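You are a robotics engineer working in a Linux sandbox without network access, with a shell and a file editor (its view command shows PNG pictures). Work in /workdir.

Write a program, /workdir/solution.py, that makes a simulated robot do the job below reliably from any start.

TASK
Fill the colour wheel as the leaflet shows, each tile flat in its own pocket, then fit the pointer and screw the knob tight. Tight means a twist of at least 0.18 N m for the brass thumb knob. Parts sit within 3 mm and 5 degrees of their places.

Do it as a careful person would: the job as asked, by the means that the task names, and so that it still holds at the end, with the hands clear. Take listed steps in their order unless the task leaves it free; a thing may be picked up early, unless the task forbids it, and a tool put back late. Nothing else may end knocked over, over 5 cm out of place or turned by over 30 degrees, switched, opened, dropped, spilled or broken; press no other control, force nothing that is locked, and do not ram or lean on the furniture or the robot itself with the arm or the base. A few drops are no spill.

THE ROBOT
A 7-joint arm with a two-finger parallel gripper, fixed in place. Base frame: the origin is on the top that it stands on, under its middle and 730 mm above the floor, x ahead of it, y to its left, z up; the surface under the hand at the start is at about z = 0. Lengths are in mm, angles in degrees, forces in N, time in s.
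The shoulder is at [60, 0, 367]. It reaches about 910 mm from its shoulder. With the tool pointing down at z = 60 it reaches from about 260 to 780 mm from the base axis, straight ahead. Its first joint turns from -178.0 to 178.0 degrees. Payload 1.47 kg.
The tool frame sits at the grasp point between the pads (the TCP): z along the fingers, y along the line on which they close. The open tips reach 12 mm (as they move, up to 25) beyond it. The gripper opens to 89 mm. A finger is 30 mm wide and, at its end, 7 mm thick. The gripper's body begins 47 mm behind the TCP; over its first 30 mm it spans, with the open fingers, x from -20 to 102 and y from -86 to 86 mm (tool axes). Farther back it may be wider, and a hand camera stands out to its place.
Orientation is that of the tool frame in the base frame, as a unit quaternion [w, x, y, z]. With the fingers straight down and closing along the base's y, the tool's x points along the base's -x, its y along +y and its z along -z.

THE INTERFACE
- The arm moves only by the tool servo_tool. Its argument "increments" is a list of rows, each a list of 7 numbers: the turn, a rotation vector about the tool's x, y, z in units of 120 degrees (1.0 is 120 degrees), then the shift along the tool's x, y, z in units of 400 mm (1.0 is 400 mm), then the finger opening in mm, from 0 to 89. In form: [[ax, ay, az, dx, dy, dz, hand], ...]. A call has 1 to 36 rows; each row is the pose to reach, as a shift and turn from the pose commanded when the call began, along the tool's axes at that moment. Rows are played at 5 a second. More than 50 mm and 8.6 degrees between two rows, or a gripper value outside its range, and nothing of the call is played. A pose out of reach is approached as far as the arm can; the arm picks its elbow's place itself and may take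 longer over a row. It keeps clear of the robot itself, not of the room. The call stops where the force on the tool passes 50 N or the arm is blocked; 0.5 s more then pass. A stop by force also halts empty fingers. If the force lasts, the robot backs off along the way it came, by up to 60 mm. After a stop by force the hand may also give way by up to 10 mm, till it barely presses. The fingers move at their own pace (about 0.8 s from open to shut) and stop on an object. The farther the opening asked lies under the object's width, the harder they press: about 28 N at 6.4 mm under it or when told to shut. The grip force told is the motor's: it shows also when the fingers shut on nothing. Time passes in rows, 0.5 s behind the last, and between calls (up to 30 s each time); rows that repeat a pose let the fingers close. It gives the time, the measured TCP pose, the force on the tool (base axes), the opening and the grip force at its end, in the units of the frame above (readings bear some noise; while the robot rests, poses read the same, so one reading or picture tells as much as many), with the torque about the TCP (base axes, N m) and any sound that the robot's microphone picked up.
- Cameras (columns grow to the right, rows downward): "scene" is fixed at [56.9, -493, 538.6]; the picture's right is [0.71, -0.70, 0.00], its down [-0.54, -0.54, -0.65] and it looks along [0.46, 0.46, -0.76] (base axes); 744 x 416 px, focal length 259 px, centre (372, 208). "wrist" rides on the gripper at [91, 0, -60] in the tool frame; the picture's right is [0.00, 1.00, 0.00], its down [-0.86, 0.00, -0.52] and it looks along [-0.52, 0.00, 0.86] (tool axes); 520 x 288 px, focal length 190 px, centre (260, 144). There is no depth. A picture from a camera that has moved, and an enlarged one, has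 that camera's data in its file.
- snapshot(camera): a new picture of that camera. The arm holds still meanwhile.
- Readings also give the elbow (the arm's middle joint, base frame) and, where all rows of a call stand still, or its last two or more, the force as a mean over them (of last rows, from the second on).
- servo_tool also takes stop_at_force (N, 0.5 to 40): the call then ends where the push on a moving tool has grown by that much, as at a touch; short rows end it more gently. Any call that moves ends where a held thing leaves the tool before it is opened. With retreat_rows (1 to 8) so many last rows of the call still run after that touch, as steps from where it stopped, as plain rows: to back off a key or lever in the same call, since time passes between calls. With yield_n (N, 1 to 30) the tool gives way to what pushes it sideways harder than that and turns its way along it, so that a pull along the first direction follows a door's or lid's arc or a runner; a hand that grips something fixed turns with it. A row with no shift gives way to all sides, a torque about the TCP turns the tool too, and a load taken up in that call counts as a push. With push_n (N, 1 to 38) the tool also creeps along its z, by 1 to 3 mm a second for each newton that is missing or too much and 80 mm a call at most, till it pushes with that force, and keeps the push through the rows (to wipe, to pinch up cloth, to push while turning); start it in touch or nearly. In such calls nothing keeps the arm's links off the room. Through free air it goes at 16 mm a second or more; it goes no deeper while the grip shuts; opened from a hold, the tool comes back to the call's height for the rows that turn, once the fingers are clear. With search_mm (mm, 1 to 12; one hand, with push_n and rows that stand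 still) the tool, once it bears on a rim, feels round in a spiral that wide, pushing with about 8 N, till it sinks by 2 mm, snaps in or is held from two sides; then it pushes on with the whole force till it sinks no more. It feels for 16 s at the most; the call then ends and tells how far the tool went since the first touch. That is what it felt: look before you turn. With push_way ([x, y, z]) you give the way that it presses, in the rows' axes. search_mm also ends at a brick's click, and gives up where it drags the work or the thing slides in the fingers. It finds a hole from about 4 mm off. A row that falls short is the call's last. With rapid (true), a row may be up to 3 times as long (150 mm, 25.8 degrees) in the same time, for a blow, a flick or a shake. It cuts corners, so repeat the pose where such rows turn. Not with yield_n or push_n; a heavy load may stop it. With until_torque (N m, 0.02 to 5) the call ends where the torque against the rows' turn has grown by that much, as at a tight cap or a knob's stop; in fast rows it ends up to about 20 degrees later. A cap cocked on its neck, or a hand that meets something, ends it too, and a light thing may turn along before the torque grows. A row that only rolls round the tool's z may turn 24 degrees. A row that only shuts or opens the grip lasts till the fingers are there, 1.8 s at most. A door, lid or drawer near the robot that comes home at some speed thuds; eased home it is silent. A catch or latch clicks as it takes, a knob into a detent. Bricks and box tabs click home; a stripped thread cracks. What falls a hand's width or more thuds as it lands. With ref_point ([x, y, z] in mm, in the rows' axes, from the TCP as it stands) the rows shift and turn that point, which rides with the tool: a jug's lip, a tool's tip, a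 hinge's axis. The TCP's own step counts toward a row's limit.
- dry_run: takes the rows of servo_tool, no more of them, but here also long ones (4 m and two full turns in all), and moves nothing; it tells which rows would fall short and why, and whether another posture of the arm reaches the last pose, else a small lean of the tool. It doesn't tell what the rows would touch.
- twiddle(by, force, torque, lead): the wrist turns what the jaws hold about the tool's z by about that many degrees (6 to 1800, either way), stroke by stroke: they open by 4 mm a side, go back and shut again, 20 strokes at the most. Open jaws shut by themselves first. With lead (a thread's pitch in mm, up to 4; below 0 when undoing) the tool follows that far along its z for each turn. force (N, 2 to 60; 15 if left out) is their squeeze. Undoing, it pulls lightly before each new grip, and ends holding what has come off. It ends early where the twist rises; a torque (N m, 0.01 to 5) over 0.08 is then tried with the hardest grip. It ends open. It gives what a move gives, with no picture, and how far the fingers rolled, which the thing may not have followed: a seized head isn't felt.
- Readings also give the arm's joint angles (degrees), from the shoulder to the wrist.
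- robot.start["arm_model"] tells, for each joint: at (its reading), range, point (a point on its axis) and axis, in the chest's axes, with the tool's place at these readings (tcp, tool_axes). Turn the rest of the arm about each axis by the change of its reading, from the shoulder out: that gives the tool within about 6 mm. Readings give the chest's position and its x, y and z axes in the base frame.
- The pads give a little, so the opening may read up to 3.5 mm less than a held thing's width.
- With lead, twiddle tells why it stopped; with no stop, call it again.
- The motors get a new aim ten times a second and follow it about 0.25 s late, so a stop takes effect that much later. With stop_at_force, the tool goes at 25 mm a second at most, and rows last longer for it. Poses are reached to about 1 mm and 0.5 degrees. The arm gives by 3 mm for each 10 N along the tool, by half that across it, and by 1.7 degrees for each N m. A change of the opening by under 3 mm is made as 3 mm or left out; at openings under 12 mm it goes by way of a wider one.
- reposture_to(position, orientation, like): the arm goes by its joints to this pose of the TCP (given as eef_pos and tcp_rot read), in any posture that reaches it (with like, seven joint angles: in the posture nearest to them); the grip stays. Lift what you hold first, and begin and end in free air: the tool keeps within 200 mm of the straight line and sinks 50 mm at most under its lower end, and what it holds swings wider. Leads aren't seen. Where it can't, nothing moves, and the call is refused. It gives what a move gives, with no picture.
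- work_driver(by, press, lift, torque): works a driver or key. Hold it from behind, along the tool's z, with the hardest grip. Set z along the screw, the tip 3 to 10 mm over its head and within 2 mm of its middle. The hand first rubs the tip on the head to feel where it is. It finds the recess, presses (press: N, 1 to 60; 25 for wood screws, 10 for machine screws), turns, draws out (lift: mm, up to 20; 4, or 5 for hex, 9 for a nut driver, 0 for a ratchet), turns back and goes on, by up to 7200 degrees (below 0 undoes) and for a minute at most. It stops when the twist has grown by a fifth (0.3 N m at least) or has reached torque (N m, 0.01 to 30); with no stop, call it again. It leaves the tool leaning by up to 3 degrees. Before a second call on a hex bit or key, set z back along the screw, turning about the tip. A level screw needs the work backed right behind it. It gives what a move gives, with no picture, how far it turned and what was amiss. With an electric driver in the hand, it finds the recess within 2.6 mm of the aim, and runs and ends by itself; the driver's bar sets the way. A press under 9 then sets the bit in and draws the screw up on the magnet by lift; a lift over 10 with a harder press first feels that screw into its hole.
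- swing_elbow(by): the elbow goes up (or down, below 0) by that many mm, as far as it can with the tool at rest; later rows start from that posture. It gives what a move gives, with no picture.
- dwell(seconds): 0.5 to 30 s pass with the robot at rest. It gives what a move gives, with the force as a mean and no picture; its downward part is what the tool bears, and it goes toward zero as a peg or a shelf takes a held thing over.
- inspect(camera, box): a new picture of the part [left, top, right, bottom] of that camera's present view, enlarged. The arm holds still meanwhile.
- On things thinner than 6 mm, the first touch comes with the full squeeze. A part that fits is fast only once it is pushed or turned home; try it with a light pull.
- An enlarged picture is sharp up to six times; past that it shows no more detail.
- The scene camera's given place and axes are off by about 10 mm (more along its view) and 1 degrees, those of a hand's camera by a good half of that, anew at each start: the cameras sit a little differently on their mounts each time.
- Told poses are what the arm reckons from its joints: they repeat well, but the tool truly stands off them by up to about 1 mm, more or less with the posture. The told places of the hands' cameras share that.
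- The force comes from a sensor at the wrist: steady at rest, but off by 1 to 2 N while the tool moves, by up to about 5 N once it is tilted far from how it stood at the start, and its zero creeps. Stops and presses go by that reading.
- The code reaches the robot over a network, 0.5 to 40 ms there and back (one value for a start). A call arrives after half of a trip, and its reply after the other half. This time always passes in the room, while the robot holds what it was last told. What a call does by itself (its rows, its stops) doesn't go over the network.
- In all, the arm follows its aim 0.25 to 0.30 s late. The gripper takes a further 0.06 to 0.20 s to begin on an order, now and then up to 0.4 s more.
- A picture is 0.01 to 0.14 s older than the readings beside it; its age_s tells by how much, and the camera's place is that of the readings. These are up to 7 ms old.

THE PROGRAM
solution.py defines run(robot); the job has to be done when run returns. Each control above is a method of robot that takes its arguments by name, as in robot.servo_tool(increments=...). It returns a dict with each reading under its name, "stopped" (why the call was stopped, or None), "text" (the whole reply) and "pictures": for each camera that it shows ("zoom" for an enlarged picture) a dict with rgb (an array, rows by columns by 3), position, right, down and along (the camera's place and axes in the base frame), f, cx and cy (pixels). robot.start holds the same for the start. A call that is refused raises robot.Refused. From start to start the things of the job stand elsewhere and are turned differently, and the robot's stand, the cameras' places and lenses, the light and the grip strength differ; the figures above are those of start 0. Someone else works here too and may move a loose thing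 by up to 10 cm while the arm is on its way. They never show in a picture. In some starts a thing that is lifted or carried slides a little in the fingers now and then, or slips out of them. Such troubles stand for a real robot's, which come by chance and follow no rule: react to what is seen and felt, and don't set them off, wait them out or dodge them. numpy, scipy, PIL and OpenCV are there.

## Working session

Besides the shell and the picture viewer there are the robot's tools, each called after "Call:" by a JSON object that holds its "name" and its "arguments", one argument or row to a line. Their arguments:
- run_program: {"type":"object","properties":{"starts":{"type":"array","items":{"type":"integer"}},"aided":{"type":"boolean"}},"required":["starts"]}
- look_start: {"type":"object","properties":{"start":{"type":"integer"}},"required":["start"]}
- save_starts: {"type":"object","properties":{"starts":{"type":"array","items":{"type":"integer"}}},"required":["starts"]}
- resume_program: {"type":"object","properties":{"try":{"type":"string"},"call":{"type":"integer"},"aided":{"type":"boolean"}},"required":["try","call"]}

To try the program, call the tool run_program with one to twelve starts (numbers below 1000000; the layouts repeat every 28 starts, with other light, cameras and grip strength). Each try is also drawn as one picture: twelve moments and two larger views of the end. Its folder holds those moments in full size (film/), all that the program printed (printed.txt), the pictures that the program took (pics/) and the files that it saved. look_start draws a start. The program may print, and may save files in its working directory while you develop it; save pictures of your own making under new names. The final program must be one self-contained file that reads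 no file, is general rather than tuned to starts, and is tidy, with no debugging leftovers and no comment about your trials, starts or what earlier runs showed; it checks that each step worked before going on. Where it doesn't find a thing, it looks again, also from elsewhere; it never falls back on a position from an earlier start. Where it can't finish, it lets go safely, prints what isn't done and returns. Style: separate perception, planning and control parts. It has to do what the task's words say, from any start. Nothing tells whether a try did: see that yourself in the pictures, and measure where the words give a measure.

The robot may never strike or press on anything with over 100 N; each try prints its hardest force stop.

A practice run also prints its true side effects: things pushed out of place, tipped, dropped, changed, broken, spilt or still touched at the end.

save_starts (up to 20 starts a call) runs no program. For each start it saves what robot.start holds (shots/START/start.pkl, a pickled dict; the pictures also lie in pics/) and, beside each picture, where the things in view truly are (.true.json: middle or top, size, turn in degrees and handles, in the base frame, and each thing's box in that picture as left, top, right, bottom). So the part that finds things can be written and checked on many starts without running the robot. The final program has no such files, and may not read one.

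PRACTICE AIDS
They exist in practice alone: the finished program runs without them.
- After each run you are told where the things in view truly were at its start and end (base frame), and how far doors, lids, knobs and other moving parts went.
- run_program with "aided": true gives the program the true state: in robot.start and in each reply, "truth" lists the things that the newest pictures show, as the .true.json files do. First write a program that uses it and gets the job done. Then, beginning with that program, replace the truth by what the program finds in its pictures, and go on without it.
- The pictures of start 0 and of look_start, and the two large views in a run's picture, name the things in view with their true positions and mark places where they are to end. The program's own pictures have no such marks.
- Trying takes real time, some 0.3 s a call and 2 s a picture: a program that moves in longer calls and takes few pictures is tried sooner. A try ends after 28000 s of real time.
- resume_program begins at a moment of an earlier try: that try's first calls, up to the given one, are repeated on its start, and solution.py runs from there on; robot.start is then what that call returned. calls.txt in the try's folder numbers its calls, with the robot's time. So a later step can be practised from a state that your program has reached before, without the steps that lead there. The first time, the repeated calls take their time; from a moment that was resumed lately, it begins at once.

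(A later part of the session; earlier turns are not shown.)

```bash
cd /workdir && ls && ls dev dev/src && cat dev/src/00_head.py dev/src/10_geometry.py dev/src/20_kit.py
```

```text
dev
pics
runs
shots
solution.py
start0
dev:
a.png
b.png
build.py
cols.pkl
ef.py
fake.py
g1.py
g2.py
g3.py
g4.py
g5.py
g6.py
g7.py
g8.py
kin0.py
leaf.png
logs.py
logshim.py
m0.png
m12.png
m18.png
m24.png
m6.png
mont.py
mos.py
mt.py
rect.py
sol.py
src
survey_job.py
t1.py
t2.py
t3.py
t4.py
t5.py
t6.py
x1.pkl
x2.pkl
x3.pkl
xlib.py

dev/src:
00_head.py
10_geometry.py
20_kit.py
30_perception.py
32_wheel.py
34_parts.py
40_planning.py
50_control.py
"""Fill the colour wheel as its leaflet shows, fit the pointer and screw the knob tight.

The file has six parts: geometry helpers, the shapes of the kit and of the hand, perception,
planning, control, and the job that ties them together. Lengths are in mm, angles in degrees,
forces in N. A pose is a 4 x 4 matrix, given in the base frame unless its name says otherwise.
"""

import itertools
from dataclasses import dataclass

import cv2
import numpy as np
from scipy.optimize import linear_sum_assignment
from scipy.spatial.transform import Rotation


class Setback(Exception):
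    """A step did not work out; the job looks again and repeats it."""


# ======================================================================================
# Geometry
# ======================================================================================

UP = np.array([0.0, 0.0, 1.0])
inv = np.linalg.inv
norm = np.linalg.norm


def pose(rotation=np.eye(3), position=(0, 0, 0)):
    matrix = np.eye(4)
    matrix[:3, :3], matrix[:3, 3] = rotation, position
    return matrix


def shift(x=0.0, y=0.0, z=0.0):
    return pose(position=(x, y, z))


def turn(x=0.0, y=0.0, z=0.0):
    """The rotation by the rotation vector (x, y, z)."""
    return pose(cv2.Rodrigues(np.radians([x, y, z]))[0])


def nudge(step):
    """The pose made of a shift, step[:3], and a rotation vector, step[3:]."""
    return shift(*step[:3]) @ turn(*step[3:6])


def difference(start, end):
    """The step for which start @ nudge(step) is end."""
    relative = inv(start) @ end
    return np.r_[relative[:3, 3], Rotation.from_matrix(relative[:3, :3]).as_rotvec(degrees=True)]


def apart(first, second):
    """The distance and the angle between two poses."""
    step = difference(first, second)
    return norm(step[:3]), norm(step[3:])


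def apply(matrix, points):
    return np.asarray(points) @ matrix[:3, :3].T + matrix[:3, 3]


def unit(vectors):
    return vectors / np.maximum(norm(vectors, axis=-1, keepdims=True), 1e-9)


def wrap(angle):
    return (angle + 180.0) % 360.0 - 180.0


def bearing(vector):
    return np.degrees(np.arctan2(vector[1], vector[0]))


def angle_between(first, second):
    return np.degrees(np.arccos(np.clip(np.sum(unit(first) * unit(second), axis=-1), -1, 1)))


def tilt_of(matrix):
    return angle_between(matrix[:3, 2], UP)


def laid_flat(matrix, height):
    """The level pose at this height that has the same place and heading."""
    return shift(*matrix[:2, 3], height) @ turn(z=bearing(matrix[:, 0]))


def ring(radius, z=0.0, count=24, first=0.0, last=None):
    """Points on a circle round the z axis, or on its arc from the bearing first to last."""
    end = first + 360.0 if last is None else last
    angles = np.radians(np.linspace(first, end, count, endpoint=last is not None))
    return np.c_[radius * np.cos(angles), radius * np.sin(angles), np.full(count, float(z))]


def box_corners(xs, ys, zs):
    return np.array(list(itertools.product(xs, ys, zs)), float)


def sample_edges(starts, ends, spacing):
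    """Evenly spaced points on straight edges, and the direction of the edge at each."""
    lengths = norm(ends - starts, axis=1)
    reached = np.cumsum(lengths)
    places = np.arange(spacing / 2, reached[-1], spacing)
    index = np.searchsorted(reached, places)
    directions = unit(ends - starts)[index]
    return ends[index] - directions * (reached[index] - places)[:, None], directions


def sample_outline(corners, spacing):
    return sample_edges(corners, np.roll(corners, -1, axis=0), spacing)


def solve(residuals, start, spread, tolerance, rounds=6):
    """Robust Gauss-Newton fit of parameters that are expected within spread of zero."""
    values, spread = np.array(start, float), np.asarray(spread, float)
    for _ in range(rounds):
        errors = residuals(values)
        slopes = np.array([(residuals(values + 0.01 * axis) - errors) / 0.01
                           for axis in np.eye(len(values))])
        weights = 1 / (tolerance ** 2 + errors ** 2) / max(1.0, len(errors) / 40)
        step = np.linalg.solve((slopes * weights) @ slopes.T + np.diag(spread ** -2),
                               -(slopes * weights) @ errors - values / spread ** 2)
        values += step
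        if np.abs(step).max() < 0.01:
            break
    return values


# ======================================================================================
# Shapes of the kit and of the hand
# ======================================================================================

MAT_TOP = 12.0
MAT_SIZE = (880.0, 350.0)
LEAFLET_SIZE, LEAFLET_LEAN, LEAFLET_FOOT = (420.0, 297.0), 60.0, 7.0

# The wheel's frame lies under its middle, with x towards the yellow dot.
WHEEL_RADIUS, RIM_INSIDE = 135.0, 127.0
POCKET_FLOOR, WALL_TOP, HALF_WALL = 22.0, 28.0, 1.2
RING_APOTHEM, HUB_APOTHEM, DOT_CIRCLE = 76.6, 19.6, 101.0
PILLAR_RADIUS, PILLAR_TOP, STUD_RADIUS, STUD_TOP = 8.0, 53.0, 3.0, 77.0

# A tile's frame lies under its peg, with x pointing away from the wheel's middle.
TILE_PLAY, TILE_THICKNESS, PEG_RADIUS, PEG_TOP = 1.0, 8.0, 7.0, 25.0
HUE_PEG_CIRCLE, TINT_PEG_CIRCLE = 95.5, 45.0

# The frames of the pointer and the knob lie under their bores.
HUB_RADIUS, HUB_HEIGHT, BLADE_LENGTH, BLADE_THICKNESS = 12.0, 12.0, 100.0, 4.0
KNOB_RADIUS, KNOB_HEIGHT, STEM_RADIUS, STEM_HEIGHT = 15.0, 20.0, 8.0, 8.0

# The hues run clockwise from the yellow dot; each tint lies inside its hue.
HUES = ("yellow", "yellow orange", "orange", "red orange", "red", "red violet",
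        "violet", "blue violet", "blue", "blue green", "green", "yellow green")
# The tiles in the leaflet's order, with their colours in light that shows the mat as grey 120.
TILE_COLOURS = {
    "blue": (66, 94, 165), "red": (161, 51, 51), "yellow": (214, 195, 42),
    "green": (45, 94, 53), "violet": (103, 52, 126), "orange": (210, 113, 49),
    "red violet": (138, 43, 89), "red orange": (182, 73, 50), "yellow orange": (172, 121, 30),
    "yellow green": (95, 127, 34), "blue green": (35, 104, 107), "blue violet": (69, 65, 110),
    "blue tint": (125, 148, 180), "red tint": (162, 109, 117), "yellow tint": (189, 176, 120),
    "green tint": (115, 158, 122), "violet tint": (152, 125, 172), "orange tint": (183, 144, 105),
}


def is_tint(name):
    return name.endswith(" tint")


def pocket_turn(name):
    return turn(z=-30.0 * HUES.index(name.removesuffix(" tint")))


def pocket_outline(name, inset=0.0):
    """The corners of a pocket that lies on the wheel's x axis, anticlockwise, drawn in by inset."""
    gap = HALF_WALL + inset

    def on_wall(x, wall_bearing):
        angle = np.radians(wall_bearing)
        return x, x * np.tan(angle) - gap / np.cos(angle), 0.0

    if is_tint(name):
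        outer = RING_APOTHEM - gap
        half = np.array([(outer, outer * np.tan(np.radians(15)), 0.0),
                         apply(turn(z=30), (outer, -gap, 0.0)), on_wall(HUB_APOTHEM + inset, 30)])
    else:
        outer = RIM_INSIDE - inset
        span = 15 - np.degrees(np.arcsin(gap / outer))
        half = np.vstack([ring(outer, 0, 3, span / 5, span), on_wall(RING_APOTHEM + gap, 15)])
    return np.vstack([half[::-1] * (1, -1, 1), half])


def peg_circle(name):
    return TINT_PEG_CIRCLE if is_tint(name) else HUE_PEG_CIRCLE


def seat_of(name):
    """Where a part belongs, in the wheel's frame."""
    if name == "pointer":
        return shift(z=PILLAR_TOP) @ turn(z=90)
    if name == "knob":
        return shift(z=PILLAR_TOP + HUB_HEIGHT)
    return pocket_turn(name) @ shift(peg_circle(name), 0, POCKET_FLOOR)


def prism(outline, bottom, top):
    return np.vstack([outline + (0, 0, bottom), outline + (0, 0, top)])


def convex_pieces(name):
    """The corners of the convex pieces that make up a part, in its own frame."""
    if name == "pointer":
        half = np.array([(HUB_RADIUS, 6.5, 0), (90, 1.0, 0), (BLADE_LENGTH - 2, 0.3, 0)])
        blade = np.vstack([half * (x, y, 1) for x in (-1, 1) for y in (-1, 1)])
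        return [prism(blade, 0, BLADE_THICKNESS), prism(ring(HUB_RADIUS), 0.3, HUB_HEIGHT - 0.3)]
    if name == "knob":
        return [prism(ring(KNOB_RADIUS), STEM_HEIGHT + 0.7, KNOB_HEIGHT - 0.7),
                prism(ring(STEM_RADIUS), 0, STEM_HEIGHT)]
    plate = pocket_outline(name, TILE_PLAY) - (peg_circle(name), 0, 0)
    return [prism(plate, 0.3, TILE_THICKNESS - 0.3),
            prism(ring(PEG_RADIUS - 0.3, count=16), TILE_THICKNESS, PEG_TOP - 0.5)]


def finger_tip(opening):
    """How far the finger tips reach beyond the TCP; they swing on 55 mm links."""
    return 25.0 - 0.88 * (55.0 - np.sqrt(55.0 ** 2 - (opening / 2 - 7.0) ** 2))


def finger_boxes(opening):
    """Boxes in the tool frame that enclose what the hand camera sees of the fingers."""
    inner, tip = opening / 2, finger_tip(opening)
    parts = (((-16, 16), (inner - 1.0, inner + 8.5), (tip - 16, tip + 1.5)),
             ((-16, 16), (inner - 1.0, inner + 14.5), (tip - 50, tip - 12)),
             ((-20, 20), (inner + 2.0, inner + 24.0), (tip - 60, tip - 33)),
             ((-20, 20), (inner + 2.0, inner + 45.0), (tip - 70, tip - 50)))
    return [box_corners(*part) * (1, side, 1) for part in parts for side in (-1, 1)]


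def hand_spheres(opening):
    """Spheres (x, y, z, radius) in the tool frame that stand for the hand and its camera."""
    inner, tip = opening / 2, finger_tip(opening)
    half = [(x, inner + 3.5, tip - 3.5, 3.5) for x in (-12, 0, 12)]
    half += [(x, inner + 7, tip - back, 8) for x in (-8, 8) for back in (20, 33)]
    half += [(0, inner + 14, tip - 45, 19), (0, inner + 28, tip - 68, 20),
             (0, 25, -75, 32), (0, 22, -115, 40), (90, 12, -62, 18)]
    middle = [(55, 0, -66, 22), (-35, 0, -108, 30), (0, 0, -160, 50)]
    return np.vstack([half, np.array(half) * (1, -1, 1, 1), middle])
```

```bash
cd /workdir && cat dev/src/30_perception.py dev/src/32_wheel.py
```

```text
# ======================================================================================
# Perception: pictures and edges
# ======================================================================================

def camera_pose(picture):
    axes = np.array([picture["right"], picture["down"], picture["along"]], float).T
    return pose(Rotation.from_matrix(axes).as_matrix(), picture["position"])


def fill_hull(mask, pixels, value):
    corners = np.round(np.clip(pixels, -4000, 4000) * 16).astype(np.int32)
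    cv2.fillConvexPoly(mask, cv2.convexHull(corners), value, shift=4)


class View:
    """A picture, the pose of its camera and the mask of what the fingers leave free."""

    def __init__(self, picture, camera, tool=None, opening=None):
        self.rgb = picture["rgb"].astype(np.float32)
        self.camera, self.tool = camera, tool
        self.focal = picture["f"]
        self.centre = np.array([picture["cx"], picture["cy"]]) - 0.5
        self.free = np.zeros(self.rgb.shape[:2], np.uint8)
        self.free[2:-2, 2:-2] = 1
        if tool is not None:
            for corners in finger_boxes(opening):
                fill_hull(self.free, self.project(apply(tool, corners)), 0)

    @property
    def eye(self):
        return self.camera[:3, 3]

    def project(self, points):
        local = (points - self.eye) @ self.camera[:3, :3]
        return self.centre + self.focal * local[..., :2] / np.maximum(local[..., 2:], 1.0)

    def pixel_size(self, points):
        """The width of a pixel in mm at the distance of each point."""
        return np.maximum((points - self.eye) @ self.camera[:3, 2], 1.0) / self.focal

    def disc(self, diameter, least=3):
        """A round kernel about this many mm wide on the table in the middle of the picture."""
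        middle = self.back_project(np.array(self.free.shape[::-1]) / 2, MAT_TOP)
        size = int(np.clip(diameter / self.pixel_size(middle), least, 61)) | 1
        return cv2.getStructuringElement(cv2.MORPH_ELLIPSE, (size, size))

    def back_project(self, pixels, height):
        """Where the rays through these pixels meet a level plane."""
        slopes = (np.asarray(pixels) - self.centre) / self.focal
        rays = np.concatenate([slopes, np.ones_like(slopes[..., :1])], -1) @ self.camera[:3, :3].T
        return self.eye + rays * (height - self.eye[2]) / np.minimum(rays[..., 2:], -1e-3)

    def read(self, image, pixels):
        """The values of an image of this view at an array of pixels, rows by columns by 2."""
        pixels = np.clip(pixels, -9, 9999).astype(np.float32)
        return cv2.remap(image, pixels, None, cv2.INTER_LINEAR)

    def shows(self, pixels):
        return self.read(self.free, pixels) > 0


def level_grid(centre, half_width, step, height):
    """A square grid of points at one height; rows follow x and columns follow y."""
    offsets = np.arange(-half_width, half_width + step / 2, step)
    xs, ys = np.meshgrid(centre[0] + offsets, centre[1] + offsets, indexing="ij")
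    return np.dstack([xs, ys, np.full_like(xs, height)])


def chroma(rgb):
    """Two opponent colour values, red-green and yellow-blue, that shade hardly changes."""
    opponent = rgb @ np.array([[0.707, -0.707, 0.0], [0.408, 0.408, -0.816]], np.float32).T
    return opponent / (rgb.max(axis=-1, keepdims=True) + 8)


def brightness(view):
    """The logarithm of the weakest colour channel: high on white things only."""
    return np.log(view.rgb.min(axis=2) + 30)


@dataclass
class Edges:
    """Model points, each with the place in a view where its edge was seen."""
    view: View
    points: np.ndarray
    pixels: np.ndarray
    normals: np.ndarray
    sought: int

    def errors(self, placed):
        """By how many mm the model, placed at this pose, misses the edges."""
        points = apply(placed, self.points)
        misses = np.sum((self.view.project(points) - self.pixels) * self.normals, axis=1)
        return misses * self.view.pixel_size(points)

    def agreement(self, placed, tolerance):
        """The share of the edges sought that lie where the model has them."""
        limits = np.maximum(tolerance, 0.9 * self.view.pixel_size(apply(placed, self.points)))
        return np.sum(np.abs(self.errors(placed)) < limits) / max(self.sought, 20)


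def find_edges(view, image, samples, placed, reach, least_step):
    """Looks within reach across each model edge for a step up of the image towards its left."""
    points, directions = samples
    world = apply(placed, points)
    pixels = view.project(world)
    along = unit(view.project(apply(placed, points + 0.1 * directions)) - pixels)
    normals = np.c_[along[:, 1], -along[:, 0]]
    reaches = np.clip(reach / view.pixel_size(world), 1.5, 40)
    offsets = np.arange(-np.ceil(reaches.max()) - 1.5, np.ceil(reaches.max()) + 1.6, 0.5)
    lines = pixels[:, None] + normals[:, None] * offsets[:, None]
    profiles = sum(view.read(image, lines + side * along[:, None]) for side in (-1.2, 0, 1.2)) / 3
    free = view.shows(lines)
    steps = np.where(free[:, 4:] & free[:, :-4], profiles[:, 4:] - profiles[:, :-4], np.inf)
    before, step, after = steps[:, :-2], steps[:, 1:-1], steps[:, 2:]
    nearness = 1 - 0.6 * (offsets[3:-3] / reaches[:, None]) ** 2
    peaks = np.isfinite(step) & (step >= before) & (step > after) & (step > least_step)
    scores = np.where(peaks & (nearness > 0.39), step, 0) * nearness
    visible = free[:, len(offsets) // 2]
    rows = np.flatnonzero((scores.max(axis=1) > 0) & visible)
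    best = rows, scores[rows].argmax(axis=1)
    fine = 0.25 * (before[best] - after[best]) / (before[best] - 2 * step[best] + after[best])
    seen = pixels[rows] + normals[rows] * (offsets[3:-3][best[1]] + fine)[:, None]
    return Edges(view, points[rows], seen, normals[rows], int(visible.sum()))


def fit_edges(search, place, spread, reaches):
    """Fits parameters so that a model meets its edges, searching ever closer round it.

    place(values) gives the model's pose for each view; search(poses, reach) gives the Edges
    of each view. Returns the values and, for each view, the share of edges that agree.
    """
    values = np.zeros(len(spread))
    for reach in reaches:
        found = search(place(values), reach)

        def residuals(trial):
            return np.concatenate([edges.errors(at) for edges, at in zip(found, place(trial))])

        values = solve(residuals, values, spread, tolerance=reach / 5)
    return values, [edges.agreement(at, reaches[-1] / 2) for edges, at in zip(found, place(values))]


def level_nudge(values):
    return shift(values[0], values[1]) @ turn(z=values[2])


# ======================================================================================
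# Perception: the wheel, the hand camera's mount, the mat and the leaflet
# ======================================================================================

def wheel_edges(eye, filled):
    """Samples on the edges of the white wall tops that can be seen from eye, in the wheel's frame."""
    samples = [sample_outline(ring(WHEEL_RADIUS, WALL_TOP, 120), 4.0)]
    for name in TILE_COLOURS:
        corners = apply(pocket_turn(name), pocket_outline(name)[::-1] + (0, 0, WALL_TOP))
        points, directions = sample_outline(corners, 4.0)
        clear = norm(points[:, None] - corners, axis=2).min(axis=1) > 1.5
        if name in filled:
            clear &= np.sum(np.cross(UP, directions) * unit(eye - points), axis=1) > -0.1
        samples.append((points[clear], directions[clear]))
    return tuple(np.vstack(part) for part in zip(*samples))


def wall_search(views, filled):
    images = [brightness(view) for view in views]

    def search(poses, reach):
        return [find_edges(view, image, wheel_edges(apply(inv(at), view.eye), filled), at, reach, 0.04)
                for view, image, at in zip(views, images, poses)]

    return search


def refine_wheel(view, guess, filled, reaches, spread=(20, 20, 0.01, 0.01, 0.01, 10)):
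    """The pose of the wheel near a guess, and the share of its edges that agree."""
    values, (share,) = fit_edges(wall_search([view], filled), lambda step: [guess @ nudge(step)],
                                 spread, reaches)
    return guess @ nudge(values), share


def find_wheel(view, filled=()):
    """Seeks the wheel anywhere in a view by its white rim and its yellow, red and blue pockets."""
    step = 3.0
    grid = level_grid(view.back_project(view.centre, MAT_TOP), 750, step, MAT_TOP + WALL_TOP)
    pixels = view.project(grid)
    shown = cv2.erode(view.shows(pixels).astype(np.uint8), np.ones((5, 5)))
    level = cv2.GaussianBlur(view.read(brightness(view), pixels), (0, 0), 1.0)
    offsets = level_grid((0, 0), 150, step, 0)[..., :2]
    rim = np.exp(-((norm(offsets, axis=2) - WHEEL_RADIUS) / 6) ** 2)[..., None] * -unit(offsets)
    votes = sum(cv2.filter2D(np.tanh(slope / 0.03) * shown, -1, rim[..., axis])
                for axis, slope in enumerate(np.gradient(level)))
    peaks = np.flatnonzero(votes == cv2.dilate(votes, np.ones((15, 15))))
    spins = np.arange(0, 360, 2)
    wanted = unit(chroma(np.array([[230, 200, 40], [200, 45, 45], [40, 100, 210]], np.float32)))
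    best, best_merit = None, 1.0
    for peak in peaks[np.argsort(-votes.flat[peaks])[:4]]:
        x, y, _ = grid.reshape(-1, 3)[peak]
        circles = [ring(DOT_CIRCLE + offset, MAT_TOP + WALL_TOP - 3, len(spins)) + (x, y, 0)
                   for offset in (-8, 0, 8)]
        colours = chroma(view.read(view.rgb, view.project(np.array(circles)))).mean(axis=0)
        likeness = np.clip(3 * colours @ wanted.T - 2 * norm(colours, axis=1)[:, None], 0, 0.4)
        score = sum(np.roll(likeness[:, dot], dot * len(spins) // 3) for dot in range(3))
        score = sum(np.roll(score, offset) * (5 - abs(offset)) for offset in range(-4, 5)) / 25
        if score.max() > 0.4:
            guess = shift(x, y, MAT_TOP) @ turn(z=spins[score.argmax()])
            wheel, share = refine_wheel(view, guess, filled, (14, 10, 7, 5, 3), (20, 20, 8, 1, 1, 10))
            if share + score.max() > best_merit:
                best, best_merit = wheel, share + score.max()
    return best


def calibrate_mount(views, guesses):
    """Finds how the hand camera truly sits, from views of the wheel taken in different poses.

    Returns the correction to the camera's pose, the wheel's pose and the views' agreement.
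    """
    wheel = laid_flat(guesses[-1], MAT_TOP)
    marks = ring(WHEEL_RADIUS, WALL_TOP, 6)

    def place(values):
        seen_from = inv(nudge(values[:6]))
        return [view.camera @ seen_from @ inv(view.camera) @ wheel @ level_nudge(values[6:])
                for view in views]

    def disagreement(values):
        return np.concatenate([view.project(apply(at, marks)) - view.project(apply(guess, marks))
                               for view, at, guess in zip(views, place(values), guesses)]).ravel()

    spread = (8, 8, 8, 1, 1, 1, 30, 30, 5)
    rough = solve(disagreement, np.zeros(9), spread, tolerance=2.0, rounds=15)
    values, shares = fit_edges(wall_search(views, ()), lambda step: place(rough + step),
                               spread, (8, 5, 3, 2, 1.5))
    values += rough
    return nudge(values[:6]), wheel @ level_nudge(values[6:]), shares


def woodiness(view):
    """Between 0 on grey things and 1 on the warm colour of the table."""
    colours = chroma(cv2.GaussianBlur(view.rgb, (0, 0), 0.7))
    warm = unit(np.array([0.45, 0.89], np.float32))
    return np.clip((3 * colours @ warm - 2 * norm(colours, axis=2)) / 0.25, 0, 1)


def wood_map(views, images, points):
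    """For each point: above zero where the views show the table there, below where they do not."""
    shown = [view.shows(view.project(points)) for view in views]
    total = sum((view.read(image, view.project(points)) - 0.4) * seen
                for view, image, seen in zip(views, images, shown))
    return total / np.maximum(np.sum(shown, axis=0, dtype=np.float32), 1)


def border_search(views, images, border):
    return lambda poses, reach: [find_edges(view, image, border, at, reach, 0.15)
                                 for view, image, at in zip(views, images, poses)]


def find_mat(views, wheel):
    """The pose of the mat's top, with x along it and y towards its far side."""
    step, half_width = 10.0, 700
    images = [woodiness(view) for view in views]
    wood = wood_map(views, images, level_grid(wheel[:2, 3], half_width, step, MAT_TOP))
    size, middle = np.round(np.array(MAT_SIZE[::-1]) / step).astype(int), half_width / step
    best, best_score = None, -np.inf
    for spin in np.arange(0, 180, 3):
        turned = cv2.warpAffine(wood, cv2.getRotationMatrix2D((middle, middle), -spin, 1), wood.shape)
        inside, around = (cv2.boxFilter(turned, -1, tuple(size + band), normalize=False)
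                          for band in (0, 8))
        score = (around - 2 * inside)[int(middle) - 20:int(middle) + 21, int(middle) - 10:int(middle) + 11]
        if score.max() > best_score:
            row, column = np.unravel_index(score.argmax(), score.shape)
            best_score = score.max()
            best = shift(*wheel[:2, 3], MAT_TOP) @ turn(z=spin) @ shift((row - 20) * step, (column - 10) * step)
    if best[:2, 1] @ best[:2, 3] < 0:
        best = best @ turn(z=180)
    border = sample_outline(box_corners((-0.5, 0.5), (-0.5, 0.5), (0,))[[0, 1, 3, 2]] * (*MAT_SIZE, 0), 8.0)
    values, _ = fit_edges(border_search(views, images, border),
                          lambda trial: [best @ level_nudge(trial)] * len(views), (30, 30, 5), (30, 15, 8))
    return best @ level_nudge(values)


def find_leaflet(views, mat):
    """The pose of the middle of the leaflet's lower edge, or None if it is not seen clearly."""
    images = [woodiness(view) for view in views]
    half, lean = LEAFLET_SIZE[0] / 2, shift(z=LEAFLET_FOOT) @ turn(x=LEAFLET_LEAN)
    corners = np.array([(half, 70, 0), (half, 0, 0), (-half, 0, 0), (-half, 70, 0)], float)
    border = sample_edges(corners[:-1], corners[1:], 5.0)
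    foot = mat @ shift(0, MAT_SIZE[1] / 2 + 25, -MAT_TOP)
    strip = apply(foot @ lean, level_grid((0, 510), 500, 5.0, 0)[:, :8])
    wood = wood_map(views, images, strip).mean(axis=1)
    window = np.r_[np.ones(8), -np.ones(int(LEAFLET_SIZE[0] / 5) + 1), np.ones(8)]
    foot = foot @ shift(5.0 * np.convolve(wood, window, "same").argmax() - 500)
    values, shares = fit_edges(border_search(views, images, border),
                               lambda step: [foot @ level_nudge(step) @ lean] * len(views),
                               (20, 20, 5), (30, 20, 12, 8, 6))
    return foot @ level_nudge(values) @ lean if max(shares) > 0.6 else None
```

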